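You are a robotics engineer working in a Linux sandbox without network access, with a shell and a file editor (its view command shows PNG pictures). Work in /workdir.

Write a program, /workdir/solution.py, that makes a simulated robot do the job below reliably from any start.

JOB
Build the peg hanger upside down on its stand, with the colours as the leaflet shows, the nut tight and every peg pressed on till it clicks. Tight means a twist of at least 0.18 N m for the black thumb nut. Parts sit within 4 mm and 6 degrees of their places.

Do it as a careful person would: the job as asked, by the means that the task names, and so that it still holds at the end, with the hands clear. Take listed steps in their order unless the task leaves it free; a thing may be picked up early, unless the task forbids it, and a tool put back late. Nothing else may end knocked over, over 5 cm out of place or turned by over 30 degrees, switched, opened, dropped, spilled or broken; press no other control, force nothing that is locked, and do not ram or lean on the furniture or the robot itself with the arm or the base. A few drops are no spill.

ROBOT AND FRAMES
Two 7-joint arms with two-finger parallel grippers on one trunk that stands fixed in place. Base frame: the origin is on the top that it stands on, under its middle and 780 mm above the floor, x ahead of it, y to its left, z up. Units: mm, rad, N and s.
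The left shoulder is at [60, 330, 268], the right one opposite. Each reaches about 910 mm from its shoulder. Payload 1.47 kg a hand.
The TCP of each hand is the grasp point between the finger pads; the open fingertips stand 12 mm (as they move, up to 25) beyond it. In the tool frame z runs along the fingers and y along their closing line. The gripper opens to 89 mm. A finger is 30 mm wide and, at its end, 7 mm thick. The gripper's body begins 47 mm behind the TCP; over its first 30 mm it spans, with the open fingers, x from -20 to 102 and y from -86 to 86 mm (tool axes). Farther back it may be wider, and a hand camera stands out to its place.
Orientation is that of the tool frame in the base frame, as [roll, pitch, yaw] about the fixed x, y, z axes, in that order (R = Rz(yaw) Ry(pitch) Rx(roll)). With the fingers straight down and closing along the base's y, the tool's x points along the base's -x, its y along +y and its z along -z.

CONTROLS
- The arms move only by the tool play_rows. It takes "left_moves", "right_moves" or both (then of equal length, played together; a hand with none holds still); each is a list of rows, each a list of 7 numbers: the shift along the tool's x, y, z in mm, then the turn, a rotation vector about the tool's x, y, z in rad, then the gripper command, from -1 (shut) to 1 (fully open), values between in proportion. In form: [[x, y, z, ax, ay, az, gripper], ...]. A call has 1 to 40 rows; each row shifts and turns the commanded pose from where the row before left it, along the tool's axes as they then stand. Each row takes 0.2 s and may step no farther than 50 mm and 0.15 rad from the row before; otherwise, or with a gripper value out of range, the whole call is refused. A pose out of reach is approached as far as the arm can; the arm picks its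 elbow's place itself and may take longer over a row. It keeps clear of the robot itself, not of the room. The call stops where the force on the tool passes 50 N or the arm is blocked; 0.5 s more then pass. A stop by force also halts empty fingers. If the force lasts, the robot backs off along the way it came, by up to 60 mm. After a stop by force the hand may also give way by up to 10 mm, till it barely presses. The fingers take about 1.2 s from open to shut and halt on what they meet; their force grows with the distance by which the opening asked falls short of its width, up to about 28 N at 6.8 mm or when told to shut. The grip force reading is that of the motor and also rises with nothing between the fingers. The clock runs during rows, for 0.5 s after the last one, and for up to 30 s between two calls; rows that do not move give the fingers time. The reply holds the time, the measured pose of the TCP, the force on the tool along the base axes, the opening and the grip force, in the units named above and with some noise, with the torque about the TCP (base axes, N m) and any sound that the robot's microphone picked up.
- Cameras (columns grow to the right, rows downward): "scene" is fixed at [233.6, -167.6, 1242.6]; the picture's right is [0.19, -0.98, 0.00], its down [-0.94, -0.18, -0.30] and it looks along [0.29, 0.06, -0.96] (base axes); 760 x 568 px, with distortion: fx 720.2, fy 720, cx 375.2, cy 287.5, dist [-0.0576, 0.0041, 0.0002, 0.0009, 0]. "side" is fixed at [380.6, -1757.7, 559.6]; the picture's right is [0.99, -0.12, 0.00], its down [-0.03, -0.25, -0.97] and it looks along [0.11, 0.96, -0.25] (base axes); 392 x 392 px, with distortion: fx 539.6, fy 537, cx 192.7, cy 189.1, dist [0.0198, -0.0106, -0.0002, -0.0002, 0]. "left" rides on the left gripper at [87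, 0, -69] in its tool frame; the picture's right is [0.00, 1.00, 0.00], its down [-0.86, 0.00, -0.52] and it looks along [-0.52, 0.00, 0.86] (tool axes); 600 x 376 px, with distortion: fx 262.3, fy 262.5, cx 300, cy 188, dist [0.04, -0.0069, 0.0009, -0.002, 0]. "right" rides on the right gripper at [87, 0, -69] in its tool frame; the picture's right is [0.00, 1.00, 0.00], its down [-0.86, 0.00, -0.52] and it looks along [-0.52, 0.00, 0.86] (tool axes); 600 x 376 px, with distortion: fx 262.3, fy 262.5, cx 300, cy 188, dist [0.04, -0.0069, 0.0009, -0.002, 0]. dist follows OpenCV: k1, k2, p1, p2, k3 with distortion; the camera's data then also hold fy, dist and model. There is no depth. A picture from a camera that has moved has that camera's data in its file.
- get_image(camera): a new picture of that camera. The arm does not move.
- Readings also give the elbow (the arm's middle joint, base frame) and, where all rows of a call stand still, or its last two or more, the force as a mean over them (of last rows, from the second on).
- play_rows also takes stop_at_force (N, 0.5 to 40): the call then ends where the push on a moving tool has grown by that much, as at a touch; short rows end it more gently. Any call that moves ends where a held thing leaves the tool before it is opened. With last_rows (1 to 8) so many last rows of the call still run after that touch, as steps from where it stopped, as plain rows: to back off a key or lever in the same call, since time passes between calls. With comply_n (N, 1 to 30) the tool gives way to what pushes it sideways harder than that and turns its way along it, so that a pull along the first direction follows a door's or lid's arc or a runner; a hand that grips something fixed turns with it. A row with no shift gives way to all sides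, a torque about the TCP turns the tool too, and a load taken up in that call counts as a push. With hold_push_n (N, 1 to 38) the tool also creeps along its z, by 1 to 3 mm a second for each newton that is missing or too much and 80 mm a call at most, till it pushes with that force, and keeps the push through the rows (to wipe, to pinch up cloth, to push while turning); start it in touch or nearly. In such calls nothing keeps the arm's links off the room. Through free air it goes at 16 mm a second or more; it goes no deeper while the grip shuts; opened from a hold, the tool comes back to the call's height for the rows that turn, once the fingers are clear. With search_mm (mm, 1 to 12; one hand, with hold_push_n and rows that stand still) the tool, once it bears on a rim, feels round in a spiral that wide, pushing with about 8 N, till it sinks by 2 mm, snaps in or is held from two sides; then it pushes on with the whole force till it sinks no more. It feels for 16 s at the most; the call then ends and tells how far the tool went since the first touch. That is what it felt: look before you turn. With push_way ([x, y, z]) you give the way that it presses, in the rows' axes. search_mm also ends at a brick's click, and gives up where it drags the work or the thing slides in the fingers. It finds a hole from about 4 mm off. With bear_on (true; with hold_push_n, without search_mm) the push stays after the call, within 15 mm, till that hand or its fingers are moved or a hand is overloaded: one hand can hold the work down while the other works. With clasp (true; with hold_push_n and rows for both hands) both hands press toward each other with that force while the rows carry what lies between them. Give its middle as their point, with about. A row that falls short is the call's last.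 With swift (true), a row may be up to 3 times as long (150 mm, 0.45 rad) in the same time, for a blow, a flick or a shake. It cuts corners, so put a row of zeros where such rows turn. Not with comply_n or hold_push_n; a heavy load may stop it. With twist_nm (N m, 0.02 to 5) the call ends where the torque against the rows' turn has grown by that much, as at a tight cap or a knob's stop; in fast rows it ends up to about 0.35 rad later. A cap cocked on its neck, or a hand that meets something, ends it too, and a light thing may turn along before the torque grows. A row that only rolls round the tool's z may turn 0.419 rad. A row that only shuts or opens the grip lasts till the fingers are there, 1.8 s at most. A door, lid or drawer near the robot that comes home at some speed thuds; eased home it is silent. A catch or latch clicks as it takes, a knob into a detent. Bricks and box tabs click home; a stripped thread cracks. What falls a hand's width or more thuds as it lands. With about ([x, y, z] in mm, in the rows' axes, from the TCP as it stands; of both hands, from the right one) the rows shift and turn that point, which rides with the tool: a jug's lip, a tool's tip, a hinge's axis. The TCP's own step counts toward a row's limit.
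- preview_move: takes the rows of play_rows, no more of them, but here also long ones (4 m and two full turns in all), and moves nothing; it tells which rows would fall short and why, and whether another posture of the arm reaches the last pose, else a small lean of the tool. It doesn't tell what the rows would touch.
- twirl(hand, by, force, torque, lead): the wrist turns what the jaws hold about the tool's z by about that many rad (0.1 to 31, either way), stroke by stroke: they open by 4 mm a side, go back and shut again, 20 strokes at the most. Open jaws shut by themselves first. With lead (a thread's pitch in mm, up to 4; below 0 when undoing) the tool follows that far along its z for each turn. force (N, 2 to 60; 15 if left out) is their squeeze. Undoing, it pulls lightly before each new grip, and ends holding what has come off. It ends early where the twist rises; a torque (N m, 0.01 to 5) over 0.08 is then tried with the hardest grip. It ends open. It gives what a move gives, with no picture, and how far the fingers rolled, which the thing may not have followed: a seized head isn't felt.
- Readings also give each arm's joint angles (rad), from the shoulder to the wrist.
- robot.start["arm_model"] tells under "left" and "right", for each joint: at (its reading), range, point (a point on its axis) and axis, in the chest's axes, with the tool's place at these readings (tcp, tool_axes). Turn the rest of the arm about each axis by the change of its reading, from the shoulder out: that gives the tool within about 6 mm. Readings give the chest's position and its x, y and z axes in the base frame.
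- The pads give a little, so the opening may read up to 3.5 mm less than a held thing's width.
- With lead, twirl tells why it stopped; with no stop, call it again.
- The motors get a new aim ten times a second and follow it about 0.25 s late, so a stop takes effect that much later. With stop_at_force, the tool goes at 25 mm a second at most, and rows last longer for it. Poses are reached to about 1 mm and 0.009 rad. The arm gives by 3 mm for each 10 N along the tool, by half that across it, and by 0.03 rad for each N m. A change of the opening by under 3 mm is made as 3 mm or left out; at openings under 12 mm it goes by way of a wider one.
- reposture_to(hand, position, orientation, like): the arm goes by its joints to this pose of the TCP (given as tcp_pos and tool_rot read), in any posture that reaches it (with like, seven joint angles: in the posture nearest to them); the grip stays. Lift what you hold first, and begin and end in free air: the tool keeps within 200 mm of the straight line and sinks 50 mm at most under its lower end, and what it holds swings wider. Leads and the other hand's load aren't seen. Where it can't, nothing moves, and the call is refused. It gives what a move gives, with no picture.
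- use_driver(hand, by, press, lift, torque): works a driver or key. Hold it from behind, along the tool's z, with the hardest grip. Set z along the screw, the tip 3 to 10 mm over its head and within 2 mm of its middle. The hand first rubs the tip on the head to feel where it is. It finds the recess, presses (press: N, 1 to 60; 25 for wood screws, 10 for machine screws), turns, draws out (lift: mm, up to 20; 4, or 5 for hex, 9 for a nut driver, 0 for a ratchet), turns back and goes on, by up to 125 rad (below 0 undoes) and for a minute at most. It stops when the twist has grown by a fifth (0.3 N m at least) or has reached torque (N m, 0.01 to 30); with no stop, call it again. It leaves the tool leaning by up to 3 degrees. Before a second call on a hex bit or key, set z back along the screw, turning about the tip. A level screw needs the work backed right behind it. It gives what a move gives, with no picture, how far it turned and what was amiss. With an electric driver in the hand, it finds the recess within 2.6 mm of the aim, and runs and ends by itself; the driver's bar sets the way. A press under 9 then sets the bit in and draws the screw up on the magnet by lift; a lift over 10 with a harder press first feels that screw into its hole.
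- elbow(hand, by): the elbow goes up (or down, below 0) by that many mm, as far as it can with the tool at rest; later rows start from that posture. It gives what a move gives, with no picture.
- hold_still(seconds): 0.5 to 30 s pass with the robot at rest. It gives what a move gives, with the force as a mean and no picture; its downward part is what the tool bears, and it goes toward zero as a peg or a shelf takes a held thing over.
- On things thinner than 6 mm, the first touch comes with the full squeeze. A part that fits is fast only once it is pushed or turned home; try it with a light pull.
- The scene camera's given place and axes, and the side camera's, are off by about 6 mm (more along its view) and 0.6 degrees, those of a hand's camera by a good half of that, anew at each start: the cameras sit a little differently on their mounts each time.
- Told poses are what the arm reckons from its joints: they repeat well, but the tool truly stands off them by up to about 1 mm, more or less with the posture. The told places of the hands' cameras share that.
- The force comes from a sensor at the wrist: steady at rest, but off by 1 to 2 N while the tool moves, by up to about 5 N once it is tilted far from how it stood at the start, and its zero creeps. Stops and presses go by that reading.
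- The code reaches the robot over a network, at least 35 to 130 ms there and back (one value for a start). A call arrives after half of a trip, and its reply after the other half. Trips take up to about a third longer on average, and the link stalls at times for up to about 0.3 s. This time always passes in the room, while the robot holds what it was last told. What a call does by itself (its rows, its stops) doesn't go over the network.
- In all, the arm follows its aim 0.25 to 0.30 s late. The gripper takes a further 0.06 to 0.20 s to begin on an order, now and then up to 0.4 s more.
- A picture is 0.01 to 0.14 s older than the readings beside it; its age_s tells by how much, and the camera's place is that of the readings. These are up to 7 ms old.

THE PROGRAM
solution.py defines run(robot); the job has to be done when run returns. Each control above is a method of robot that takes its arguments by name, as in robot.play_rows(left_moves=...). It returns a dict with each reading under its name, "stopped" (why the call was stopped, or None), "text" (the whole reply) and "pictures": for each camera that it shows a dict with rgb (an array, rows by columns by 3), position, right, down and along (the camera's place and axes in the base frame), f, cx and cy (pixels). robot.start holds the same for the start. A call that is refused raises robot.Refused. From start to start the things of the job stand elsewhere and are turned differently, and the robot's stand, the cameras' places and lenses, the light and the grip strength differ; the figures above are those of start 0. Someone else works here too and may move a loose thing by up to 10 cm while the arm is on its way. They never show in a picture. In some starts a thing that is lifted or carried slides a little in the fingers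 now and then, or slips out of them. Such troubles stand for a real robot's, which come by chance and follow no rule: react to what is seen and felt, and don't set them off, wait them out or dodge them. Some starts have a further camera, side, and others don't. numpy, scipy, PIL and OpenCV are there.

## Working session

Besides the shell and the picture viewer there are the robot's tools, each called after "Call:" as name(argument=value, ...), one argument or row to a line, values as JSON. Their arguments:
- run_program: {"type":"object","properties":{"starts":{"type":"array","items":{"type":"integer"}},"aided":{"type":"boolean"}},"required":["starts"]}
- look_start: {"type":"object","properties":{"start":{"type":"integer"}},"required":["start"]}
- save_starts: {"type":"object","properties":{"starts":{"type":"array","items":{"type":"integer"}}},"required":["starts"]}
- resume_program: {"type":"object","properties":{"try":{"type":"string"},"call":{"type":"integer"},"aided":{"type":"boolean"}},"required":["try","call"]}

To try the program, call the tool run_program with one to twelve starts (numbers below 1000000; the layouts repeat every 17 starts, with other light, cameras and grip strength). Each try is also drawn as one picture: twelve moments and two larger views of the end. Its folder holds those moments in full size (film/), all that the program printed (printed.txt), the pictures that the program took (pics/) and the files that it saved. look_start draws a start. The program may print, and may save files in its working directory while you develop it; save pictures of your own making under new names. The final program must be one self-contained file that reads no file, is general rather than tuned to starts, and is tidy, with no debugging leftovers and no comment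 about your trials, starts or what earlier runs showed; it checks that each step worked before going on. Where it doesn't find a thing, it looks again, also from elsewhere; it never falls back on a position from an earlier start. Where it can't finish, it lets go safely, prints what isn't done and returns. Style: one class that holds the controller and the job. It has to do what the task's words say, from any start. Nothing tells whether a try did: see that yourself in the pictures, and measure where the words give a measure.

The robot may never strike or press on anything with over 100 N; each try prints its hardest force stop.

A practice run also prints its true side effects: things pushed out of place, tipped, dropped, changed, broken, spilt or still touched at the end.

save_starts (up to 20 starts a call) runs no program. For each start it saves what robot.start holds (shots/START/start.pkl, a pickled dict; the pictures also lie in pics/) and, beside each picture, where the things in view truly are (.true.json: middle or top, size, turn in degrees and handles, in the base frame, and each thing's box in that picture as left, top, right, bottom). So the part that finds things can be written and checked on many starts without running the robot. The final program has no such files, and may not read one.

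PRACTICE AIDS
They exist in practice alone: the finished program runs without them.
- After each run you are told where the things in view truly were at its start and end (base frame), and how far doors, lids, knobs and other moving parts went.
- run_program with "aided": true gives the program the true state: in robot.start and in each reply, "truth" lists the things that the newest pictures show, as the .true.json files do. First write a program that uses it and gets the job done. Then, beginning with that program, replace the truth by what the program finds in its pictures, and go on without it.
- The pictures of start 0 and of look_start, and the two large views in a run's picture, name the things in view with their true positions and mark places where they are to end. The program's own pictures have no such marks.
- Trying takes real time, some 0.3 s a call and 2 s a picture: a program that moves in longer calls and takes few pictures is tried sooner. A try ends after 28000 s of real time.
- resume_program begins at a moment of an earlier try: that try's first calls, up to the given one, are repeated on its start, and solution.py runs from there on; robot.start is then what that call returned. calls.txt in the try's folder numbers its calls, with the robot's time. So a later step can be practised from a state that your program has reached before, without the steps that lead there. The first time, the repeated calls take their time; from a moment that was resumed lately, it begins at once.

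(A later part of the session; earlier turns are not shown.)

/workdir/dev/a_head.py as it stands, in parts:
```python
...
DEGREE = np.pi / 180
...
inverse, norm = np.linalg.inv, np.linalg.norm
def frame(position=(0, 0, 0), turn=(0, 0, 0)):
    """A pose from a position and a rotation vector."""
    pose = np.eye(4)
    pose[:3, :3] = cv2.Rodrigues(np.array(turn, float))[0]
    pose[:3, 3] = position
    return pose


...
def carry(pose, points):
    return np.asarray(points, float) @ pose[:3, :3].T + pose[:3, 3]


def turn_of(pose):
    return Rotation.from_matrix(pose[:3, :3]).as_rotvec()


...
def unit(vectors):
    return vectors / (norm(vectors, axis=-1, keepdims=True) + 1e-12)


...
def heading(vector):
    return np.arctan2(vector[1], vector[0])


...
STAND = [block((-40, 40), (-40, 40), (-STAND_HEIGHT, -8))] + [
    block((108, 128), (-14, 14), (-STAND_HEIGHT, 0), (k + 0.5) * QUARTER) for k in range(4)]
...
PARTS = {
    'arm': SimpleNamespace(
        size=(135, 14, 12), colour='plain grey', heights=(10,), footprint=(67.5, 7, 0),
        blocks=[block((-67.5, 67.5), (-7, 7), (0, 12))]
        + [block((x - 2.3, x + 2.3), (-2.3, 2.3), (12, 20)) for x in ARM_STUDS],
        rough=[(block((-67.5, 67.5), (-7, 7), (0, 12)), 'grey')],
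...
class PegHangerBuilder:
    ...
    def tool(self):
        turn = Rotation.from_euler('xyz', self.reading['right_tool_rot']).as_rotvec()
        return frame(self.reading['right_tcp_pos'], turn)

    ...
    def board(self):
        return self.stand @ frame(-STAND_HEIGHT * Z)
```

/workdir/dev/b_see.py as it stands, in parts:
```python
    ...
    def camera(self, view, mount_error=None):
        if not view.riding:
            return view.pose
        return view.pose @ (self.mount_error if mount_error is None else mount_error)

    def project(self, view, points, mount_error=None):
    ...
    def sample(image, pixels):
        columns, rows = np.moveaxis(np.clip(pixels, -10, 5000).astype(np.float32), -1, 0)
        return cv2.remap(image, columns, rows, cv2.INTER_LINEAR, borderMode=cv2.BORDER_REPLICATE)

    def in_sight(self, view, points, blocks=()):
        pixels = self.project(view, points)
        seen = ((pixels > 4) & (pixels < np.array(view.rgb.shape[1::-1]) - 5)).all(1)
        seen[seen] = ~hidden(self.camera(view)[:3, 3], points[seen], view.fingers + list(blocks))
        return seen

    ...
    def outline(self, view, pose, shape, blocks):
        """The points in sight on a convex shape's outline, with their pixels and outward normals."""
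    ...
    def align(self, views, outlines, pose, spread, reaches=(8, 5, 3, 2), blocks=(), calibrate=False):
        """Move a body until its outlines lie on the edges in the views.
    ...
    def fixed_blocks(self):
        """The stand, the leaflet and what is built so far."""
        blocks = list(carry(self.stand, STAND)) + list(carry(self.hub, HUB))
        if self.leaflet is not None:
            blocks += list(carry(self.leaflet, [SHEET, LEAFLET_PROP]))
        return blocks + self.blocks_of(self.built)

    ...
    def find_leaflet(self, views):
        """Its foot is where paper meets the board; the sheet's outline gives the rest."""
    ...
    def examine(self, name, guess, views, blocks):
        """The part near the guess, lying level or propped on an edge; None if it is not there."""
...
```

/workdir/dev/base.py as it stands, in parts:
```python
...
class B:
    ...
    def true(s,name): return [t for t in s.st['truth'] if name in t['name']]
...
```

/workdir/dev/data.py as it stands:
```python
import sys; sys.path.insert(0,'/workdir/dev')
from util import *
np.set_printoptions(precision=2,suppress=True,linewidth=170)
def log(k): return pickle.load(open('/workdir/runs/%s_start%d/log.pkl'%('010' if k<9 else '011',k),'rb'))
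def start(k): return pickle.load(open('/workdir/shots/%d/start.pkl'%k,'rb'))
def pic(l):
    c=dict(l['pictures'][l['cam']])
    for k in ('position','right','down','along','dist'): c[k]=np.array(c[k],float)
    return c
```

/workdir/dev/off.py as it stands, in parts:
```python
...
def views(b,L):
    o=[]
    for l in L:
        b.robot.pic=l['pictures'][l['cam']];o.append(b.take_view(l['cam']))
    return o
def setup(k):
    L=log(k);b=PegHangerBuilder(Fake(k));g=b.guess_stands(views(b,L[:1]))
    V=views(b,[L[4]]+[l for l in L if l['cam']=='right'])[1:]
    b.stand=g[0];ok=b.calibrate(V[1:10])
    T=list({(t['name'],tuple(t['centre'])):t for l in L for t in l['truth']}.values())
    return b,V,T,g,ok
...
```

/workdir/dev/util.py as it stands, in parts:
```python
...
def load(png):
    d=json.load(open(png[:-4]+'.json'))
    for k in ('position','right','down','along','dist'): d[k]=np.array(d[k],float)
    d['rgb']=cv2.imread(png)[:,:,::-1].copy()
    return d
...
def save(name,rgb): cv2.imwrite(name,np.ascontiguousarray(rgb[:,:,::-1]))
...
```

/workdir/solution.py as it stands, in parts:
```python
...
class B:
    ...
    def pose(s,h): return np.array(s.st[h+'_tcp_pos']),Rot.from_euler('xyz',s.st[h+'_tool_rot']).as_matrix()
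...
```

```bash
cd /workdir; sed -n '/^def run/,$p' runs/008_start9/solution.py; cut -c1-260 runs/008_start9/printed.txt | tail -60
```

```text
def run(robot):
    b=B(robot);h='right';H=np.array([490.4,-37.6,0])
    try:
        arms=b.true('hanger arm');disc=b.true('disc')[0];nut=b.true('nut')[0]
        for a,d in zip(arms,(90,0,180,-90)):
            c=np.array(a['centre']);R=att(a['yaw']+180);u=-R[:,0]
            b.go(h,[*c[:2],170],R,quiet=True);b.grip(h,28);b.go(h,[*c[:2],90],R,quiet=True,hold=1);b.pic(h,'armlook')
            b.go(h,[*c[:2],35.5],R,step=10,stop_at_force=6);b.grip(h,0);b.pic(h,'armgrip')
            b.go(h,[*c[:2],150],R);b.pic(h,'armheld');print(tr(b,'hanger arm',c))
            R=att(d+180);p=H-80*R[:,0]
            b.go(h,p+[0,0,150],R,quiet=True);b.go(h,p+[0,0,128],R,hold=1);b.pic(h,'armover');print(tr(b,'hanger arm',p+[0,0,110]))
            b.go(h,p+[0,0,108],R,step=1.5,stop_at_force=4);b.pic(h,'armin');b.grip(h,28);b.go(h,p+[0,0,170],R,quiet=True,hold=1);b.pic(h,'armdone');print('placed',tr(b,'hanger arm',p+[0,0,100]))
        c=np.array(disc['centre']);R=att(45)
        b.go(h,[*c[:2],170],R,quiet=True);b.grip(h,68);b.go(h,[*c[:2],90],R,quiet=True,hold=1);b.pic(h,'disclook')
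        b.go(h,[*c[:2],32],R,step=10,stop_at_force=6);b.grip(h,0);b.pic(h,'discgrip')
        b.go(h,[*c[:2],165],R);b.pic(h,'discheld');b.go(h,H+[0,0,162],R,hold=1);b.pic(h,'discover');print(tr(b,'disc',H))
        b.go(h,H+[0,0,115],R,step=2,stop_at_force=4);b.grip(h,68);b.go(h,H+[0,0,170],R,quiet=True,hold=1);b.pic(h,'discdone');print('placed',tr(b,'disc',H))
        c=np.array(nut['centre']);R=att(0)
        b.go(h,[*c[:2],170],R,quiet=True);b.grip(h,42);b.go(h,[*c[:2],90],R,quiet=True,hold=1);b.pic(h,'nutlook')
        b.go(h,[*c[:2],36],R,step=10,stop_at_force=6);b.grip(h,0);b.pic(h,'nutgrip')
        b.go(h,[*c[:2],165],R);b.pic(h,'nutheld');R=att(90);b.go(h,H+[0,0,163],R,hold=1);b.pic(h,'nutover');print(tr(b,'nut',H))
        b.go(h,H+[0,0,135],R,step=1.5,stop_at_force=3);b.pic(h,'nuton');print(tr(b,'nut',H))
        for i in range(4):
            b.call('twirl',hand=h,by=20,lead=1.25,torque=0.26);b.show(h,'twirl');b.pic(h,'twirl');print(tr(b,'nut',H))
    finally:
        pickle.dump(b.log,open('log.pkl','wb'))
go [490.4, 42.4, 128.0] t 20.3 p [490.3, 42.7, 126.9] F [0.0, 0.0, -0.3] w 14.0 28.2 j7 2.302 
([491.0, 43.0, 112.0], 90.0, 1)
go [490.4, 42.4, 108.0] t 23.4 p [491.1, 43.4, 113.7] F [0.1, -0.2, 0.8] w 14.0 27.4 j7 2.297 stopped in row 13 (right hand): touch
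grip 28 t 24.6 p [490.8, 42.3, 113.8] F [0.0, 0.0, 0.1] w 28.0 0.0 j7 2.302 
placed ([492.0, 43.0, 99.0], 90.0, 0)
grip 28 t 32.3 p [402.6, -130.4, 170.1] F [0.0, 0.1, 0.0] w 28.0 0.1 j7 -1.536 
go [403.0, -131.0, 35.5] t 36.2 p [402.7, -131.1, 35.4] F [-0.1, 0.0, 0.0] w 28.0 0.0 j7 -1.485 
grip 0 t 37.4 p [402.7, -131.1, 35.5] F [0.1, -0.1, 0.2] w 14.0 27.7 j7 -1.491 
go [403.0, -131.0, 150.0] t 38.6 p [401.6, -131.5, 149.4] F [0.1, 0.1, -0.3] w 14.0 27.8 j7 -1.543 
([403.0, -131.0, 133.0], -63.0, 0)
go [570.4, -37.6, 128.0] t 41.7 p [569.8, -38.1, 128.1] F [0.0, -0.2, 0.0] w 14.0 27.6 j7 -2.541 
([570.0, -39.0, 112.0], 0.0, 0)
go [570.4, -37.6, 108.0] t 44.2 p [570.6, -37.7, 119.9] F [0.0, -0.3, 0.7] w 14.0 27.9 j7 -2.539 stopped in row 9 (right hand): touch
grip 28 t 45.4 p [570.6, -37.7, 119.8] F [0.2, -0.3, 0.1] w 28.0 0.0 j7 -2.539 
placed ([570.0, -37.0, 99.0], 0.0, 0)
grip 28 t 50.3 p [247.0, -303.7, 169.3] F [0.2, -0.1, 0.1] w 28.0 0.0 j7 -1.963 
go [247.0, -303.0, 35.5] t 52.4 p [246.6, -303.7, 86.1] F [0.3, 0.1, 0.3] w 28.0 0.1 j7 -2.196 right hand out of reach, approached as far as the arm can: row 1 (row 1: the arm would meet the robot's body; short by 6.0 mm and 0.0 rad)
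grip 0 t 53.7 p [246.7, -303.7, 86.1] F [0.2, 0.0, 0.2] w 0.0 22.4 j7 -2.196 
go [247.0, -303.0, 150.0] t 54.7 p [246.5, -302.9, 149.8] F [-0.1, -0.2, -0.2] w 0.0 22.3 j7 -2.187 
([247.0, -303.0, 19.0], -62.0, 0)
go [410.4, -37.6, 128.0] t 59.3 p [410.6, -38.2, 126.7] F [0.1, 0.0, 0.0] w 0.0 21.7 j7 0.08 
([492.0, 43.0, 99.0], 90.0, 0)
go [410.4, -37.6, 108.0] t 62.7 p [411.4, -38.0, 107.6] F [0.0, 0.0, 0.0] w 0.0 22.5 j7 0.063 
grip 28 t 64.1 p [411.4, -38.0, 107.7] F [0.0, -0.2, -0.1] w 28.0 0.1 j7 0.063 
placed ([492.0, 43.0, 99.0], 90.0, 0)
grip 28 t 67.8 p [546.1, -200.6, 170.7] F [0.0, -0.1, 0.1] w 28.0 0.0 j7 -0.602 
go [546.0, -200.0, 35.5] t 71.7 p [546.1, -201.6, 35.9] F [0.0, -0.2, 0.0] w 28.0 0.0 j7 -0.749 
grip 0 t 73.0 p [546.1, -201.5, 35.9] F [-0.1, -0.1, 0.2] w 14.0 28.5 j7 -0.749 
go [546.0, -200.0, 150.0] t 74.2 p [546.2, -201.3, 150.4] F [0.1, 0.0, -0.3] w 14.0 28.0 j7 -0.625 
([547.0, -201.0, 133.0], -156.0, 0)
go [490.4, -117.6, 128.0] t 77.6 p [490.7, -117.9, 127.8] F [0.1, -0.1, 0.0] w 14.0 27.6 j7 -1.454 
([491.0, -118.0, 111.0], -90.0, 0)
go [490.4, -117.6, 108.0] t 79.7 p [491.3, -117.8, 120.8] F [-0.1, -0.1, 0.8] w 14.0 27.9 j7 -1.468 stopped in row 7 (right hand): touch
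grip 28 t 80.9 p [491.3, -117.8, 120.8] F [0.1, -0.1, 0.1] w 28.0 0.1 j7 -1.468 
placed ([493.0, -118.0, 101.0], -89.0, 3)
grip 68 t 85.2 p [326.5, -203.0, 170.7] F [0.1, -0.1, -0.1] w 68.0 0.2 j7 -0.909 
go [327.0, -204.0, 32.0] t 89.2 p [326.1, -204.3, 32.8] F [0.0, -0.2, 0.1] w 68.0 0.1 j7 -0.953 
grip 0 t 90.9 p [326.3, -204.1, 33.0] F [0.0, -0.3, 0.5] w 54.0 27.9 j7 -0.953 
go [327.0, -204.0, 165.0] t 92.3 p [326.2, -203.4, 165.7] F [0.1, -0.1, -0.2] w 54.0 27.1 j7 -0.902 
go [490.4, -37.6, 162.0] t 94.5 p [490.3, -37.0, 161.3] F [0.0, -0.3, 0.0] w 54.0 27.4 j7 -0.623 
([491.0, -37.0, 141.0], -30.0, 0)
go [490.4, -37.6, 115.0] t 98.8 p [490.9, -37.3, 129.6] F [-0.3, -0.3, 0.9] w 54.0 27.0 j7 -0.653 stopped in row 19 (right hand): touch
grip 68 t 99.9 p [489.9, -37.3, 129.8] F [0.1, -0.3, 0.0] w 68.0 0.0 j7 -0.651 
placed ([492.0, -37.0, 105.0], -28.0, 0)
grip 42 t 104.4 p [264.7, -244.3, 168.4] F [0.1, -0.2, 0.0] w 42.0 0.1 j7 -0.246 
go [265.0, -245.0, 36.0] t 109.0 p [264.6, -244.3, 34.6] F [0.2, -0.2, -0.1] w 42.0 0.1 j7 0.044 
grip 0 t 110.4 p [264.5, -244.3, 34.6] F [0.2, -0.4, 0.3] w 28.0 27.7 j7 0.044 
go [265.0, -245.0, 165.0] t 111.8 p [264.4, -244.8, 163.7] F [0.2, 0.1, 0.4] w 28.0 27.9 j7 0.072 
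go [490.4, -37.6, 163.0] t 115.0 p [490.8, -36.8, 162.1] F [-0.1, -0.3, -0.1] w 28.0 27.6 j7 -0.85 
([492.0, -38.0, 143.0], -46.0, 1)
go [490.4, -37.6, 135.0] t 118.7 p [490.0, -37.1, 141.9] F [-0.1, 0.0, 0.4] w 28.0 27.7 j7 -0.834 stopped in row 16 (right hand): touch
([491.0, -38.0, 123.0], -46.0, 0)
twirl t 183.3 p [490.9, -37.2, 138.9] F [0.0, 0.0, -0.1] w 42.0 0.1 j7 2.704 fingers rolled: 19.373 | strokes: 7
([491.0, -37.0, 119.0], -71.0, 0)
twirl t 244.4 p [489.1, -37.4, 135.5] F [0.2, -0.1, -0.4] w 41.6 0.1 j7 2.7 fingers rolled: 15.708 | strokes: 6
([490.0, -37.0, 116.0], 112.0, 0)
twirl t 277.9 p [488.9, -37.3, 135.3] F [-0.1, 0.1, -0.4] w 42.0 0.1 j7 -0.141 fingers rolled: 3.211 | strokes: 4 | stopped: the twist at the wrist rose to the torque asked for
([490.0, -38.0, 115.0], -66.0, 0)
twirl t 290.3 p [489.2, -37.2, 135.2] F [0.0, -0.1, -0.6] w 39.2 0.0 j7 0.03 fingers rolled: 0.035 | strokes: 2 | stopped: the twist at the wrist rose to the torque asked for
([490.0, -38.0, 115.0], -75.0, 0)
```

```bash
cd /workdir; sed -n '/^def run/,$p' runs/009_start9/solution.py; cut -c1-220 runs/009_start9/printed.txt | tail -70; cat runs/012_start13/printed.txt | cut -c1-250
```

```text
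def run(robot):
    b=B(robot);h='right';H=np.array([490.4,-37.8,0])
    try:
        p,R=b.pose(h);b.go(h,p+[0,0,80],R,hold=1);b.pic(h,'nutdone')
        for src,tilt,dst,yaw in (((640,82),6,(565.3,-35.2),3),((676,216),32,(490.4,-37.8),45)):
            R=att(45,tilt,45);c=np.array([*src,0.])
            b.go(h,[600,20,200],R,quiet=True);b.grip(h,30)
            b.go(h,c+[0,0,68]-R[:,2]*70,R,hold=1);b.pic(h,'peglook')
            b.go(h,c+[0,0,68]-R[:,2]*0,R,step=10,stop_at_force=5);b.grip(h,0);b.pic(h,'peggrip')
            z0=101 if yaw==3 else 124
            b.go(h,c+[0,0,100]-R[:,2]*0,R);b.pic(h,'pegheld');print(tr(b,'peg',c+[0,0,70]))
            b.go(h,[600,20,220],R,quiet=True)
            R=att(yaw,tilt,yaw);d=np.array([*dst,z0+59])
            b.go(h,d+[0,0,40],R,quiet=True);b.go(h,d+[0,0,14],R,hold=1);b.pic(h,'pegover');print(tr(b,'peg',d-[0,0,15]),d)
            b.go(h,d+[0,0,-5],R,step=1.5,stop_at_force=3);b.pic(h,'pegtouch');print(tr(b,'peg',d-[0,0,30]))
            for i in range(14):
                p,_=b.aim(h) if i==0 else (p-[0,0,1],0)
                b.call('play_rows',right_moves=[[*map(float,R.T@[0,0,-1]),0,0,0,-1],[0,0,0,0,0,0,-1],[0,0,0,0,0,0,-1]]);b.show(h,'push')
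                if b.st['right_ft_force'][2]>36: break
            b.pic(h,'pegpress');print(tr(b,'peg',d-[0,0,30]))
            b.call('play_rows',right_moves=[[*map(float,R.T@[0,0,b.st['right_ft_force'][2]*0.28]),0,0,0,-1]]);b.show(h,'back');b.cmd[h]=None
            b.grip(h,30);p,_=b.pose(h);b.go(h,p+[0,0,50],R,hold=1);b.pic(h,'pegdone');print(tr(b,'peg',d-[0,0,30]))
    finally:
        pickle.dump(b.log,open('log.pkl','wb'))
go [489.2, -37.2, 215.2] t 291.4 p [489.1, -37.7, 215.5] F [0.0, -0.1, -0.4] w 39.2 0.1 j7 0.0 
grip 30 t 294.2 p [599.8, 20.2, 199.7] F [0.2, 0.0, -0.6] w 30.0 0.1 j7 -0.133 
go [634.8, 76.8, 137.6] t 295.7 p [634.6, 77.0, 138.3] F [0.1, 0.1, -0.4] w 30.0 0.2 j7 -0.087 
go [640.0, 82.0, 68.0] t 299.1 p [639.6, 82.5, 67.6] F [0.2, -0.2, -0.5] w 30.0 0.0 j7 -0.08 
grip 0 t 300.4 p [639.8, 82.3, 68.4] F [0.0, -0.1, -0.4] w 12.0 28.2 j7 -0.08 
go [640.0, 82.0, 100.0] t 301.4 p [640.1, 82.3, 100.5] F [0.2, -0.3, 0.0] w 12.0 27.2 j7 -0.086 
([641.0, 82.0, 72.0], 45.0, 1)
go [565.3, -35.2, 174.0] t 305.6 p [565.5, -35.1, 173.6] F [0.2, -0.2, -0.3] w 12.0 28.2 j7 0.555 
([566.0, -35.0, 144.0], 4.0, 1) [565.3 -35.2 160. ]
go [565.3, -35.2, 155.0] t 308.3 p [565.5, -35.5, 161.7] F [-0.2, -0.1, 0.2] w 12.0 27.5 j7 0.559 stopped in row 10 (right hand): touch
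([566.0, -36.0, 132.0], 4.0, 0)
push t 309.5 p [565.6, -35.4, 161.6] F [-0.1, 0.0, 2.0] w 12.0 28.3 j7 0.559 
push t 310.6 p [565.6, -35.3, 161.6] F [-0.5, -0.4, 3.6] w 12.0 27.9 j7 0.559 
push t 311.8 p [565.4, -35.1, 161.5] F [0.0, -0.4, 4.7] w 12.0 27.7 j7 0.56 
push t 312.9 p [565.6, -34.9, 161.5] F [-1.4, -1.1, 6.3] w 12.0 27.8 j7 0.56 
push t 314.1 p [565.5, -35.0, 161.5] F [-0.5, -0.2, 7.2] w 12.0 27.7 j7 0.559 
push t 315.2 p [565.6, -34.8, 161.4] F [-1.4, -1.4, 8.9] w 12.0 28.2 j7 0.562 
push t 316.4 p [565.7, -34.8, 161.4] F [-1.6, -0.9, 10.1] w 12.0 27.8 j7 0.559 
push t 317.5 p [565.9, -34.7, 161.3] F [-2.2, -1.1, 11.3] w 12.0 27.7 j7 0.559 
push t 318.7 p [566.1, -34.6, 161.3] F [-2.8, -1.6, 12.6] w 12.0 28.1 j7 0.559 
push t 319.8 p [566.4, -34.5, 161.2] F [-3.4, -1.8, 14.1] w 12.0 27.9 j7 0.559 
push t 321.0 p [566.4, -34.4, 161.2] F [-3.3, -1.7, 14.1] w 12.0 28.1 j7 0.559 
push t 322.1 p [566.3, -34.5, 160.3] F [-4.1, -2.3, 15.5] w 12.0 27.8 j7 0.559 heard: snap
push t 323.5 p [566.3, -34.3, 160.3] F [-5.3, -3.2, 17.8] w 12.0 28.3 j7 0.564 
push t 324.6 p [566.3, -34.2, 160.3] F [-5.9, -3.4, 19.1] w 12.0 27.7 j7 0.565 
([567.0, -34.0, 131.0], 4.0, 0)
back t 325.4 p [566.3, -34.2, 160.3] F [-2.6, -1.5, 11.6] w 12.0 27.4 j7 0.565 
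grip 30 t 327.0 p [565.9, -34.5, 160.3] F [-0.1, -0.1, -0.3] w 30.0 0.0 j7 0.565 
go [565.9, -34.5, 210.3] t 328.1 p [565.0, -35.4, 202.9] F [-0.1, -0.2, -0.5] w 30.0 0.0 j7 0.567 
([566.0, -35.0, 131.0], 4.0, 0)
grip 30 t 331.3 p [600.0, 20.5, 199.9] F [0.4, -0.5, -0.6] w 30.0 0.1 j7 -0.302 
go [649.8, 189.8, 127.4] t 333.2 p [648.4, 190.3, 127.3] F [0.6, -0.1, -0.4] w 30.0 0.1 j7 0.005 
go [676.0, 216.0, 68.0] t 336.6 p [674.9, 216.6, 68.2] F [0.4, -0.2, -0.5] w 30.0 0.1 j7 -0.012 
grip 0 t 337.9 p [674.9, 216.6, 68.3] F [0.5, -0.1, -0.5] w 12.0 28.1 j7 -0.012 
go [676.0, 216.0, 100.0] t 339.5 p [674.9, 216.9, 98.7] F [0.7, -0.2, -0.5] w 12.0 27.8 j7 -0.012 
([676.0, 216.0, 69.0], 45.0, 0)
go [490.4, -37.8, 197.0] t 344.5 p [490.6, -36.8, 196.5] F [0.6, -0.3, -0.6] w 12.0 28.2 j7 -0.599 
([491.0, -37.0, 167.0], 45.0, 0) [490.4 -37.8 183. ]
go [490.4, -37.8, 178.0] t 347.4 p [490.1, -36.9, 184.5] F [0.4, -0.3, 0.3] w 12.0 27.9 j7 -0.614 stopped in row 12 (right hand): touch
([491.0, -37.0, 155.0], 45.0, 0)
push t 348.6 p [490.3, -36.9, 184.5] F [0.7, 0.0, 2.0] w 12.0 28.3 j7 -0.616 
push t 349.8 p [490.4, -36.8, 184.4] F [0.1, -0.4, 3.6] w 12.0 27.3 j7 -0.616 
push t 350.9 p [490.4, -36.8, 184.4] F [-0.6, -0.8, 5.2] w 12.0 27.7 j7 -0.614 
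push t 352.1 p [490.3, -36.7, 184.4] F [0.4, -0.6, 6.3] w 12.0 28.2 j7 -0.618 
push t 353.2 p [490.2, -36.6, 184.4] F [0.4, -0.5, 6.2] w 12.0 28.2 j7 -0.618 
push t 354.4 p [490.5, -36.8, 184.3] F [-1.3, -0.1, 7.9] w 12.0 28.2 j7 -0.625 
push t 355.5 p [490.4, -36.6, 184.3] F [-0.7, -1.1, 9.3] w 12.0 28.0 j7 -0.618 
push t 356.7 p [490.4, -36.7, 184.2] F [-1.2, -0.4, 10.4] w 12.0 27.5 j7 -0.627 
push t 357.8 p [490.4, -36.6, 184.2] F [-1.9, -1.6, 12.5] w 12.0 27.8 j7 -0.618 
push t 359.0 p [490.4, -36.7, 184.1] F [-2.4, -1.1, 13.8] w 12.0 27.8 j7 -0.627 
push t 360.1 p [490.6, -36.5, 183.4] F [-2.8, -2.5, 14.3] w 12.0 28.2 j7 -0.618 heard: snap
push t 361.3 p [490.9, -36.4, 183.4] F [-5.2, -3.1, 16.1] w 12.0 27.6 j7 -0.618 
push t 362.4 p [490.7, -36.5, 183.4] F [-3.9, -1.8, 17.1] w 12.0 27.8 j7 -0.628 
push t 363.6 p [490.8, -36.3, 183.4] F [-4.7, -3.5, 18.7] w 12.0 28.1 j7 -0.623 
([491.0, -37.0, 154.0], 45.0, 0)
back t 364.4 p [490.7, -36.4, 183.4] F [-1.1, -0.5, 10.5] w 12.0 28.5 j7 -0.63 
grip 30 t 365.9 p [490.2, -36.7, 183.3] F [0.6, -0.1, -0.4] w 30.0 0.1 j7 -0.632 
go [490.2, -36.7, 233.3] t 367.1 p [489.9, -37.3, 226.7] F [0.4, -0.1, -0.5] w 30.0 0.0 j7 -0.559 
([491.0, -37.0, 154.0], 45.0, 0)
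start 0.0 [-1.11, 1.047, 1.977, 1.593, -1.002, 1.908, -2.447] [211.2, -527.2, 431.9] [549.6, -330.2, 338.0] 
elbow 1.6 [-1.34, 0.286, 1.525, 1.672, -0.288, 1.463, -2.923] [129.9, -401.2, 548.1] [549.8, -330.8, 338.1] right hand out of reach, approached as far as the arm can: row 1
go 6.9 [-2.374, 0.466, 2.667, 2.431, -0.23, 1.143, 0.44] [12.0, -409.8, 551.0] [399.3, -249.5, 230.4] 
elbow 8.1 [-2.672, 0.421, 2.93, 2.435, -0.098, 1.121, 0.319] [-0.0, -373.1, 556.1] [399.5, -249.7, 230.1] right hand out of reach, approached as far as the arm can: row 1
[400, -250, 35] {'stopped': None, 'text': 'every row is in reach', 'every row is in reach': ''}
[247, -303, 35] {'stopped': None, 'text': "right hand would fall short: row 1 (row 1: the arm would meet the robot's body; short by 30.0 mm and 0.0 rad; another posture of the arm reaches the last pose)", 'right hand would fall short': "row 1 (row 1:
[247, -303, 35] {'stopped': None, 'text': 'every row is in reach', 'every row is in reach': ''}
[247, -303, 35] {'stopped': None, 'text': "right hand would fall short: row 1 (row 1: the arm would meet the robot's body; short by 44.0 mm and 0.279 rad; another posture of the arm reaches the last pose)", 'right hand would fall short': "row 1 (row 
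[774, 117, 68] {'stopped': None, 'text': 'right hand would fall short: row 1 (row 1: the arm is stretched; short by 92.0 mm and 0.14 rad; no clear posture reaches the last pose from here)', 'right hand would fall short': 'row 1 (row 1: the arm is str
[774, 117, 68] {'stopped': None, 'text': 'every row is in reach', 'every row is in reach': ''}
hub 11.5 [-2.037, -0.192, 2.592, 1.831, 0.106, 1.15, -0.265] [128.9, -253.0, 546.8] [490.0, -38.2, 230.1] 
[490, 95, 162] {'stopped': None, 'text': 'every row is in reach', 'every row is in reach': ''}
[490, 95, 162] {'stopped': None, 'text': 'every row is in reach', 'every row is in reach': ''}
[590, 132, 68] {'stopped': None, 'text': 'every row is in reach', 'every row is in reach': ''}
180 16.8 [-2.227, -0.407, 2.665, 1.55, 0.19, 1.236, -2.737] [176.0, -219.1, 519.0] [559.4, -38.2, 230.0] 
-90 24.3 [-1.501, -0.648, 1.887, 1.616, 0.63, 1.342, 1.868] [97.1, -136.9, 492.0] [489.5, 30.5, 229.8] 
near 28.2 [-0.157, -1.061, 0.26, 2.862, 0.229, 1.33, -0.084] [-165.9, -281.2, 455.1] [261.0, -299.4, 200.8] 
far 32.7 [0.209, 0.777, 0.483, 1.234, -0.307, 0.778, -0.113] [288.1, -256.0, 443.9] [699.9, 60.2, 200.8] 
elbow 33.8 [0.29, 0.749, 0.354, 1.241, -0.173, 0.764, -0.182] [281.0, -245.0, 448.8] [699.0, 60.9, 200.7] right hand out of reach, approached as far as the arm can: row 1
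hub 36.5 [0.23, 0.178, 0.394, 1.831, -0.073, 1.145, -0.134] [152.0, -288.1, 548.0] [490.3, -37.5, 230.5] 
[382.1, 568.5, 338.2]
```

```bash
cd /workdir/dev; cat util.py | head -40; python - <<'E'
import pickle,numpy as np,cv2
from PIL import Image
L=pickle.load(open('../runs/008_start9/log.pkl','rb'))+pickle.load(open('../runs/009_start9/log.pkl','rb'))
print([(i,l['tag']) for i,l in enumerate(L)])
pick=[i for i,l in enumerate(L) if l['tag'] in('armover','discover','nutover','pegover','pegdone','armheld')]
print(pick)
sel=[2,3,9,[i for i in pick if L[i]['tag']=='discover'][0],[i for i in pick if L[i]['tag']=='nutover'][0]]+[i for i in pick if L[i]['tag']=='pegover'][:1]
ims=[np.asarray(L[i]['pictures']['right']['rgb'],np.uint8) for i in sel]
Image.fromarray(np.vstack([np.hstack(ims[i:i+2]) for i in (0,2,4)])).save('../pics/c3_a.png')
E
```

```text
import json, pickle, glob, numpy as np, cv2
from scipy.spatial.transform import Rotation as Rot
def load(png):
    d=json.load(open(png[:-4]+'.json'))
    for k in ('position','right','down','along','dist'): d[k]=np.array(d[k],float)
    d['rgb']=cv2.imread(png)[:,:,::-1].copy()
    return d
def RK(c):
    R=np.array([c['right'],c['down'],c['along']],float)
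    u,_,vt=np.linalg.svd(R); R=u@vt
    K=np.array([[c['f'],0,c['cx']],[0,c['fy'],c['cy']],[0,0,1.]])
    return R,K
def proj(c,P):
    R,K=RK(c); P=np.asarray(P,float); sh=P.shape[:-1]
    q=(P.reshape(-1,3)-c['position'])@R.T
    x,y=q[:,0]/q[:,2],q[:,1]/q[:,2]; r2=x*x+y*y
    k1,k2,p1,p2,k3=c['dist']
    s=1+k1*r2+k2*r2*r2
    xd=x*s+2*p1*x*y+p2*(r2+2*x*x); yd=y*s+p1*(r2+2*y*y)+2*p2*x*y
    o=np.stack([K[0,0]*xd+K[0,2],K[1,1]*yd+K[1,2]],1)
    o[(q[:,2]<=0)|(r2>4)]=-1e4
    return o.reshape(sh+(2,))
def ray(c,uv):
    R,K=RK(c)
    n=cv2.undistortPoints(np.array(uv,float).reshape(-1,1,2),K,np.array(c['dist'],float)).reshape(-1,2)
    d=np.c_[n,np.ones(len(n))]@R
    return d/np.linalg.norm(d,axis=1)[:,None]
def onz(c,uv,z):
    d=ray(c,uv); return c['position']+d*((z-c['position'][2])/d[:,2])[:,None]
def tri(obs):
    A=np.zeros((3,3));b=np.zeros(3)
    for c,uv in obs:
        d=ray(c,uv)[0];M=np.eye(3)-np.outer(d,d);A+=M;b+=M@c['position']
    return np.linalg.solve(A,b)
def ortho(c,x0,x1,y0,y1,z,s):
    xs=np.arange(x0,x1,1/s);ys=np.arange(y1,y0,-1/s)
    X,Y=np.meshgrid(xs,ys);uv=proj(c,np.stack([X,Y,np.full_like(X,z)],-1)).astype(np.float32)
    return cv2.remap(c['rgb'],uv[...,0],uv[...,1],cv2.INTER_CUBIC)
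def save(name,rgb): cv2.imwrite(name,np.ascontiguousarray(rgb[:,:,::-1]))
def grid(ims,n):
[(0, 'armlook'), (1, 'armgrip'), (2, 'armheld'), (3, 'armover'), (4, 'armin'), (5, 'armdone'), (6, 'armlook'), (7, 'armgrip'), (8, 'armheld'), (9, 'armover'), (10, 'armin'), (11, 'armdone'), (12, 'armlook'), (13, 'armgrip'), (14, 'armheld'), (15, 'armover'), (16, 'armin'), (17, 'armdone'), (18, 'armlook'), (19, 'armgrip'), (20, 'armheld'), (21, 'armover'), (22, 'armin'), (23, 'armdone'), (24, 'disclook'), (25, 'discgrip'), (26, 'discheld'), (27, 'discover'), (28, 'discdone'), (29, 'nutlook'), (30, 'nutgrip'), (31, 'nutheld'), (32, 'nutover'), (33, 'nuton'), (34, 'twirl'), (35, 'twirl'), (36, 'twirl'), (37, 'twirl'), (38, 'nutdone'), (39, 'peglook'), (40, 'peggrip'), (41, 'pegheld'), (42, 'pegover'), (43, 'pegtouch'), (44, 'pegpress'), (45, 'pegdone'), (46, 'peglook'), (47, 'peggrip'), (48, 'pegheld'), (49, 'pegover'), (50, 'pegtouch'), (51, 'pegpress'), (52, 'pegdone')]
[2, 3, 8, 9, 14, 15, 20, 21, 27, 32, 42, 45, 49, 52]
```

View /workdir/pics/c3_a.png

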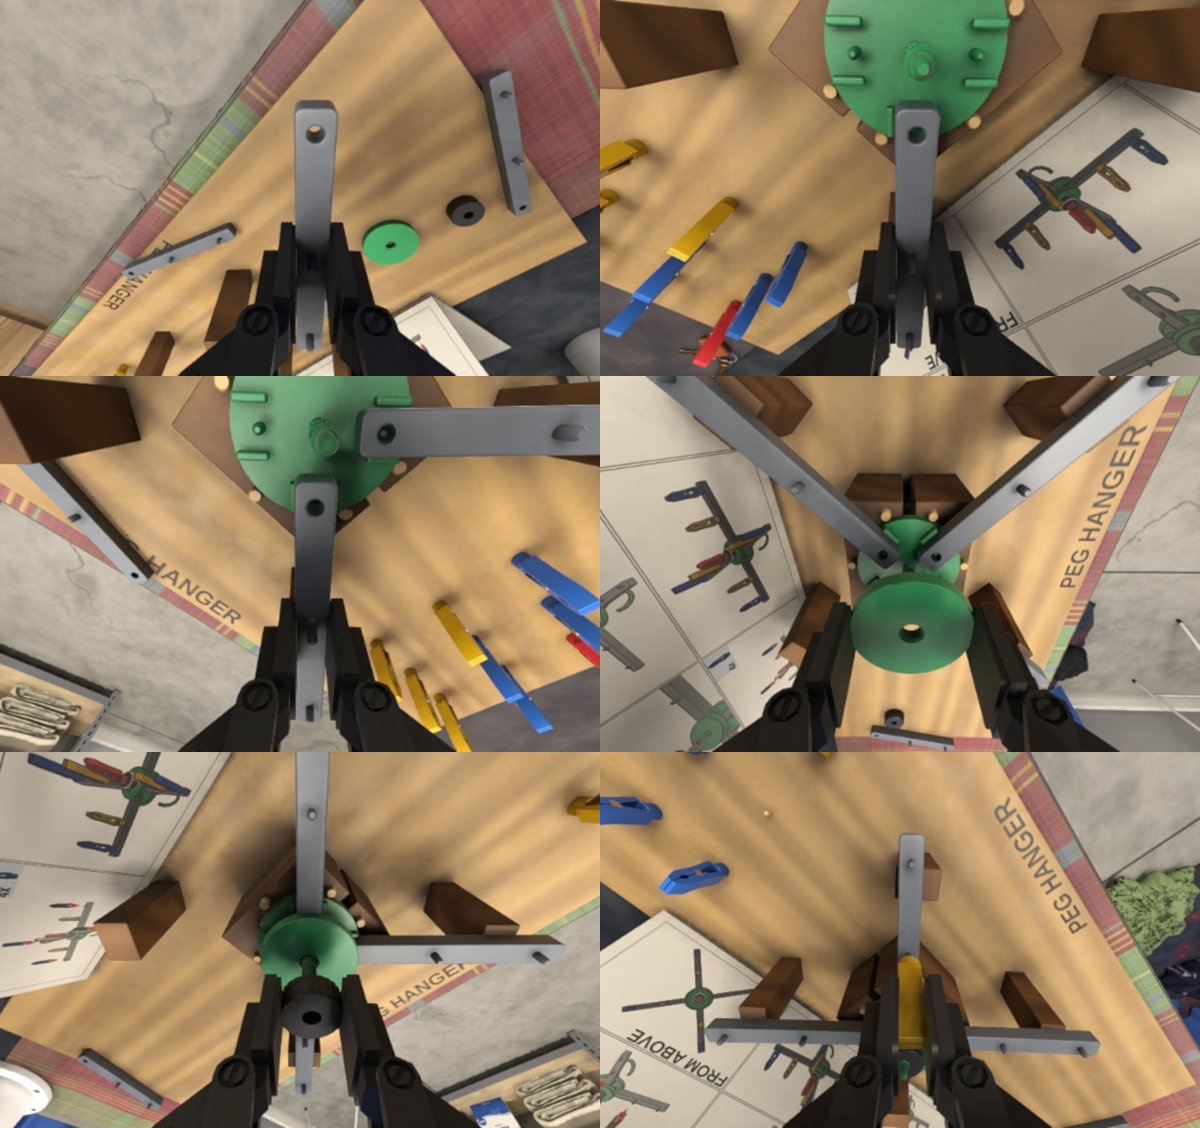

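```bash
cd /workdir/dev; cat > leaf.py <<'E'
from off import *
b,V,T,g,ok=setup(9);b.find_leaflet(V[:11])
x,y=np.meshgrid(np.arange(-215,215,0.3),np.arange(300,-3,-0.3))
P=carry(b.leaflet,np.dstack([x,y,0*x]))
L=pickle.load(open('../runs/008_start9/log.pkl','rb'))+pickle.load(open('../runs/009_start9/log.pkl','rb'))
V2=views(b,L)
best=np.zeros(x.shape);out=np.zeros(x.shape+(3,),np.float32)
for v in V+V2[3:4]+V2[27:29]+V2[41:42]:
    seen=b.in_sight(v,P.reshape(-1,3),list(carry(b.stand,STAND))).reshape(x.shape)
    c=b.camera(v);loc=(P-c[:3,3])@c[:3,:3]
    w=seen*abs(unit(P-c[:3,3])@b.leaflet[:3,2])/np.maximum(loc[...,2],1)**2
    im=b.sample(v.rgb,b.project(v,P));m=w>best;out[m]=im[m];best[m]=w[m]
cv2.imwrite('../pics/c3_b.png',out[...,::-1])
E
python leaf.py; ls ../start0/pics; grep -o '"name": "[^"]*"' ../shots/0/pics/*scene*.true.json | sort | uniq -c; python -c "
import json,glob
print(json.load(open(glob.glob('/workdir/shots/0/pics/*scene*.true.json')[0]))[:3])"
```

```text
000_left.json
000_left.png
000_right.json
000_right.png
000_scene.json
000_scene.png
000_side.json
000_side.png
      1 "name": "black thumb nut"
      4 "name": "blue swivel peg"
      1 "name": "green clamp disc"
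      4 "name": "grey hanger arm"
      1 "name": "red swivel peg"
      1 "name": "spray nozzle"
      4 "name": "yellow swivel peg"[ WARN:0@8.836] global loadsave.cpp:1063 imwrite_ Unsupported depth image for selected encoder is fallbacked to CV_8U.
Traceback (most recent call last):
  File "<string>", line 3, in <module>
    print(json.load(open(glob.glob('/workdir/shots/0/pics/*scene*.true.json')[0]))[:3])
          ~~~~~~~~~~~~~~~~~~~~~~~~~~~~~~~~~~~~~~~~~~~~~~~~~~~~~~~~~~~~~~~~~~~~~~~~^^^^
KeyError: slice(None, 3, None)
```

View /workdir/pics/c3_b.png

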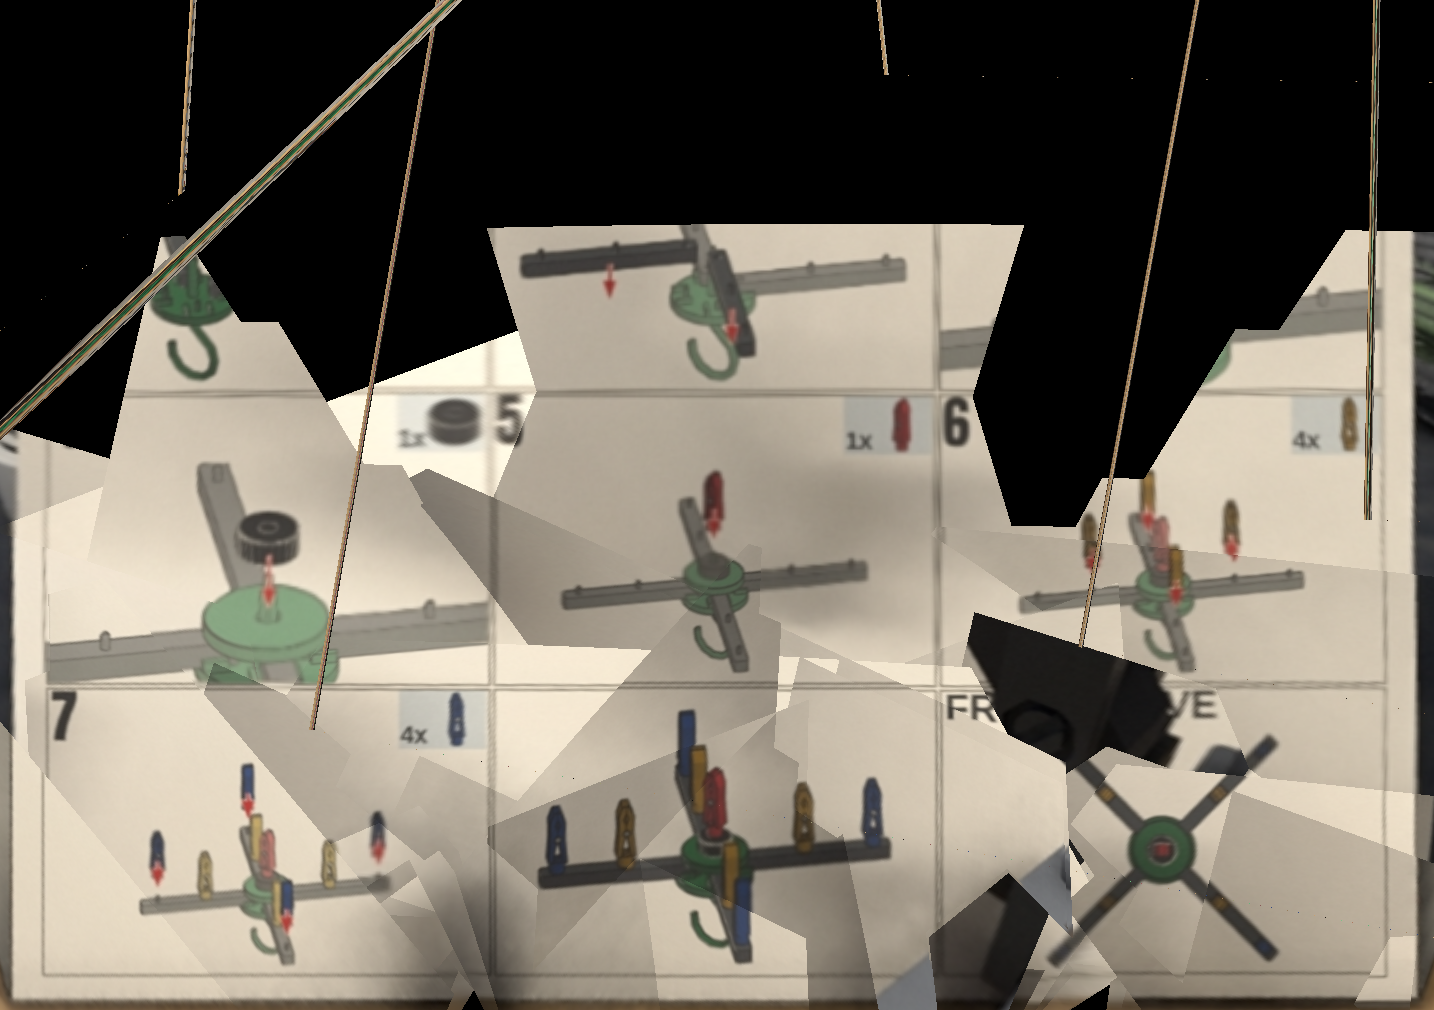

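```bash
cd /workdir/dev; sed -n '/^def run/,$p' ../runs/010_start0/solution.py | head -30; cat > inhand.py <<'E'
from off import *
L=pickle.load(open('../runs/008_start9/log.pkl','rb'))+pickle.load(open('../runs/009_start9/log.pkl','rb'))
b,V,T,g,ok=setup(9)
print('mount',b.mount_error[:3,3],turn_of(b.mount_error))
def view(i):
    b.reading=L[i];return views(b,[L[i]])[0]
def inhand(name,v,grip,blocks=()):
    pad=frame((0,0,15));local=inverse(pad)@grip
    outl=[(carry(local,s),c) for s,c in PARTS[name].fine]
    f=b.align([v],outl,v.tool@pad,(3,.4,3,.01,.1,.01),(8,5,3,2,2),blocks)
    return inverse(v.tool)@f.pose@local,f
for name,i,js,guess in (('arm',0,(1,2,3,4),None),('arm',6,(7,8,9,10),None),('arm',18,(19,20,21,22),None),('disc',24,(25,26,27),None),('nut',29,(30,31,32,33),None),('yellow',39,(40,41,42,43,44),(640,82)),('red',46,(47,48,49,50,51),(676,216))):
    v=view(i);c=v.tool[:2,3] if guess is None else guess
    p=b.examine(name,frame((*c,9),heading(v.tool[:,0])*Z),[v],b.fixed_blocks())
    print(name,p.pose[:3,3],'yaw %.1f score %.2f'%(heading(p.pose[:,0])/DEGREE,p.score),'tilt %.1f'%(np.arccos(min(p.pose[2,2],1))/DEGREE))
    grip=inverse(view(js[0]).tool)@p.pose;print('   grip',grip[:3,3])
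    for j in js:
        v=view(j);g2,f=inhand(name,v,grip);d=inverse(grip)@g2
        print('   ',L[j]['tag'],d[:3,3],turn_of(d)/DEGREE,'%.2f'%f.support,f.count,'-> world',(v.tool@g2)[:3,3])
E
python inhand.py
```

```text
def run(robot):
    b=B(robot);h='right';H=np.array([490.4,-37.8,0]);U=np.array([1,1,0])/2**.5;V=np.array([-1,1,0])/2**.5
    def view(cam,R,tag):
        b.go(h,cam-R@[87,0,-69],R,hold=1,quiet=True);b.pic(h,tag)
        if np.linalg.norm(b.pose(h)[0]-(cam-R@[87,0,-69]))>3: b.show(h,'SHORT '+tag)
    try:
        b.pic('scene','scene')
        for u,v,z,yaw,tilt in ((-200,-40,330,45,10),(-40,-60,330,45,10),(200,-20,310,45,25),(-30,0,250,45,30),(10,-50,215,45,0),(-10,70,215,135,0),(-110,20,320,135,15),(0,-70,215,-45,0),(60,-90,320,-45,15),(-70,0,215,-135,0),(-330,-60,330,-135,0)):
            view(H+u*U+v*V+[0,0,z],att(yaw,tilt,yaw),'survey')
        b.pic('scene','scene')
        for t in b.true('arm')+b.true('disc')+b.true('nut'):
            c=np.array(t['centre']);yaw=t['yaw']+180 if 'arm' in t['name'] else 0
            az=np.degrees(np.arctan2(c[1]+330,c[0]-60))
            if abs((yaw-az+180)%360-180)>145: yaw+=180
            R=att(yaw);z=150 if np.hypot(*(c-H)[:2])<210 else 120
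            p,R0=b.pose(h);b.go(h,[*p[:2],200],R0,quiet=True)
            view(np.array([*c[:2],z+69])+R[:,0]*50,R,t['name'])
        p,R0=b.pose(h);b.go(h,[*p[:2],200],R0,quiet=True)
        view(H+230*U-20*V+[0,0,220],att(45,25,45),'pegs')
        view(H+290*U-50*V+[0,0,200],att(45,35,45),'pegs')
        b.go(h,H+[0,0,220],att(0),quiet=True)
        R=att(-45,15,135)
        view(H+0*U+20*V+[0,0,250],R,'leaflet')
    finally:
        pickle.dump(b.log,open('log.pkl','wb'))
mount [-4.7  -1.9   1.05] [-0.   -0.   -0.01]
arm [ 409.41 -305.92    7.92] yaw 87.4 score 1.01 tilt 0.0
   grip [-0.65  0.36 25.9 ]
    armgrip [-0.41  0.09  0.32] [ 0.02 -0.64  0.76] 0.90 131 -> world [ 409.3  -306.33    8.23]
    armheld [-1.91 -0.07  2.14] [0.01 1.14 0.82] 0.90 128 -> world [ 409.63 -307.53  124.95]
    armover [-1.36 -0.08  1.23] [-0.01  1.01  0.39] 0.72 99 -> world [489.98  42.77 102.03]
    armin [-1.08 -0.06  0.96] [-0.01  0.62  0.46] 0.77 106 -> world [490.96  43.93  88.71]
arm [ 401.7  -130.69    7.9 ] yaw -63.2 score 1.01 tilt 0.0
   grip [ 0.41  0.32 27.49]
    armgrip [-0.16  0.06  0.73] [0.01 0.31 0.44] 0.92 132 -> world [ 401.68 -130.52    8.64]
    armheld [-1.1  -0.05  2.09] [-0.01  1.45  0.35] 0.71 98 -> world [ 400.84 -130.2   124.29]
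    armover [-0.31  0.13  0.75] [0.03 0.67 0.4 ] 0.76 108 -> world [568.88 -38.05 101.41]
    armin [-0.36  0.13  0.86] [0.04 0.73 0.39] 0.79 112 -> world [569.28 -37.58  93.38]
arm [ 545.15 -199.02    7.89] yaw -156.0 score 1.03 tilt 0.0
   grip [ 0.88 -1.53 28.03]
    armgrip [-0.06  1.77  0.87] [ 0.04  0.19 -0.41] 0.92 130 -> world [ 545.92 -200.62    8.76]
    armheld [-0.69  1.66  1.88] [ 0.07  1.04 -0.2 ] 0.90 126 -> world [ 546.81 -199.7   123.91]
    armover [0.15 0.87 0.76] [ 0.03  0.15 -1.17] 0.48 69 -> world [ 489.24 -117.02  100.44]
    armin [-0.32  0.91  1.33] [ 0.03  0.84 -1.16] 0.48 70 -> world [ 489.71 -116.2    94.37]
disc [ 325.8  -203.16    7.81] yaw 45.0 score 1.04 tilt 0.0
   grip [ 0.88  0.06 24.93]
    discgrip [-0.25 -0.31 -0.28] [-0.05  0.05 -0.01] 0.89 96 -> world [ 325.84 -203.55    7.54]
    discheld [-0.03 -0.31 -0.02] [-0.08 -0.33 -0.01] 0.91 97 -> world [ 325.98 -202.64  140.23]
    discover [-0.15 -0.27 -0.15] [-0.09 -0.23 -0.01] 0.80 86 -> world [490.04 -36.43 135.94]
nut [ 263.43 -243.67    7.92] yaw 0.0 score 1.06 tilt 0.0
   grip [-0.33  0.11 26.29]
    nutgrip [-0.71 -0.23 -0.92] [-0.03 -1.2  -0.01] 0.96 55 -> world [ 262.72 -243.9     7.  ]
    nutheld [-0.65 -0.22 -0.75] [-0.02 -0.86 -0.  ] 0.93 54 -> world [ 262.7  -243.9   136.74]
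    nutover [-0.69 -0.21 -0.85] [-0.02 -1.1  -0.01] 0.91 52 -> world [489.89 -38.06 134.96]
    nuton [ 0.22 -0.17 -0.22] [-0.   -1.2  -0.01] 0.59 35 -> world [489.41 -37.32 115.26]
yellow [638.11  82.73   7.95] yaw 46.5 score 1.03 tilt 0.0
   grip [-6.57 -0.72 60.09]
    peggrip [ 1.05 -0.41  0.27] [-0.25 -0.91 -0.02] 0.70 16 -> world [639.12  83.21   8.22]
    pegheld [ 1.21 -0.43  0.26] [-0.26 -0.93 -0.03] 0.70 16 -> world [639.68  83.8   40.54]
    pegover [ 1.14 -0.43  0.18] [-0.27 -0.83 -0.02] 0.83 19 -> world [565.26 -33.64 113.2 ]
    pegtouch [ 1.04 -0.43  0.17] [-0.27 -0.77 -0.02] 0.78 18 -> world [565.02 -34.15 101.41]
    pegpress [ 0.66 -0.27  0.06] [-0.18 -0.49 -0.01] 0.54 13 -> world [565.83 -32.53  99.67]Traceback (most recent call last):
  File "/workdir/dev/inhand.py", line 15, in <module>
    print(name,p.pose[:3,3],'yaw %.1f score %.2f'%(heading(p.pose[:,0])/DEGREE,p.score),'tilt %.1f'%(np.arccos(min(p.pose[2,2],1))/DEGREE))
               ^^^^^^
AttributeError: 'NoneType' object has no attribute 'pose'
```

```bash
cd /workdir/dev; cat > draw.py <<'E'
import cv2,numpy as np
def crop(b,v,pose,outlines,carry,size=45,zoom=4,at=None,blocks=()):
    c=b.project(v,carry(pose,[at if at is not None else np.vstack([s for s,_ in outlines]).mean(0)]))[0]
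    M=np.float32([[zoom,0,(size-c[0])*zoom],[0,zoom,(size-c[1])*zoom]])
    im=cv2.warpAffine(np.uint8(np.clip(255*(v.rgb/255)**0.75,0,255)),M,(2*size*zoom,)*2,flags=cv2.INTER_CUBIC)
    for s,_ in outlines:
        l=b.outline(v,pose,s,blocks)
        if l:
            for p in l[1]: cv2.circle(im,tuple(int(round(x)) for x in M@[*p,1]),1,(255,0,255),-1)
    return im
def sheet(name,ims,n):
    ims=ims+[0*ims[0]]*(-len(ims)%n)
    cv2.imwrite('/workdir/pics/'+name,np.vstack([np.hstack(ims[i:i+n]) for i in range(0,len(ims),n)])[...,::-1])
E
cat > inpeg.py <<'E'
from off import *
from draw import *
L=pickle.load(open('../runs/008_start9/log.pkl','rb'))+pickle.load(open('../runs/009_start9/log.pkl','rb'))
b,V,T,g,ok=setup(9)
def view(i):
    b.reading=L[i];return views(b,[L[i]])[0]
ims=[]
for name,i,uv in (('yellow',39,(190,-20)),('red',46,(310,50))):
    pose=b.board@frame((*uv,0));print(pose[:3,3]);v=view(i)
    ims.append(crop(b,v,pose,PARTS[name].fine,carry,size=55,zoom=3))
    grip=inverse(view(i+1).tool)@pose
    for j in (i+1,i+3,i+4):
        v=view(j);ims.append(crop(b,v,v.tool@grip,PARTS[name].fine,carry,size=55,zoom=3))
sheet('c3_c.png',ims,4)
E
python inpeg.py
```

```text
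[638.22  82.67   7.9 ]
[674.29 216.83   7.9 ]
```

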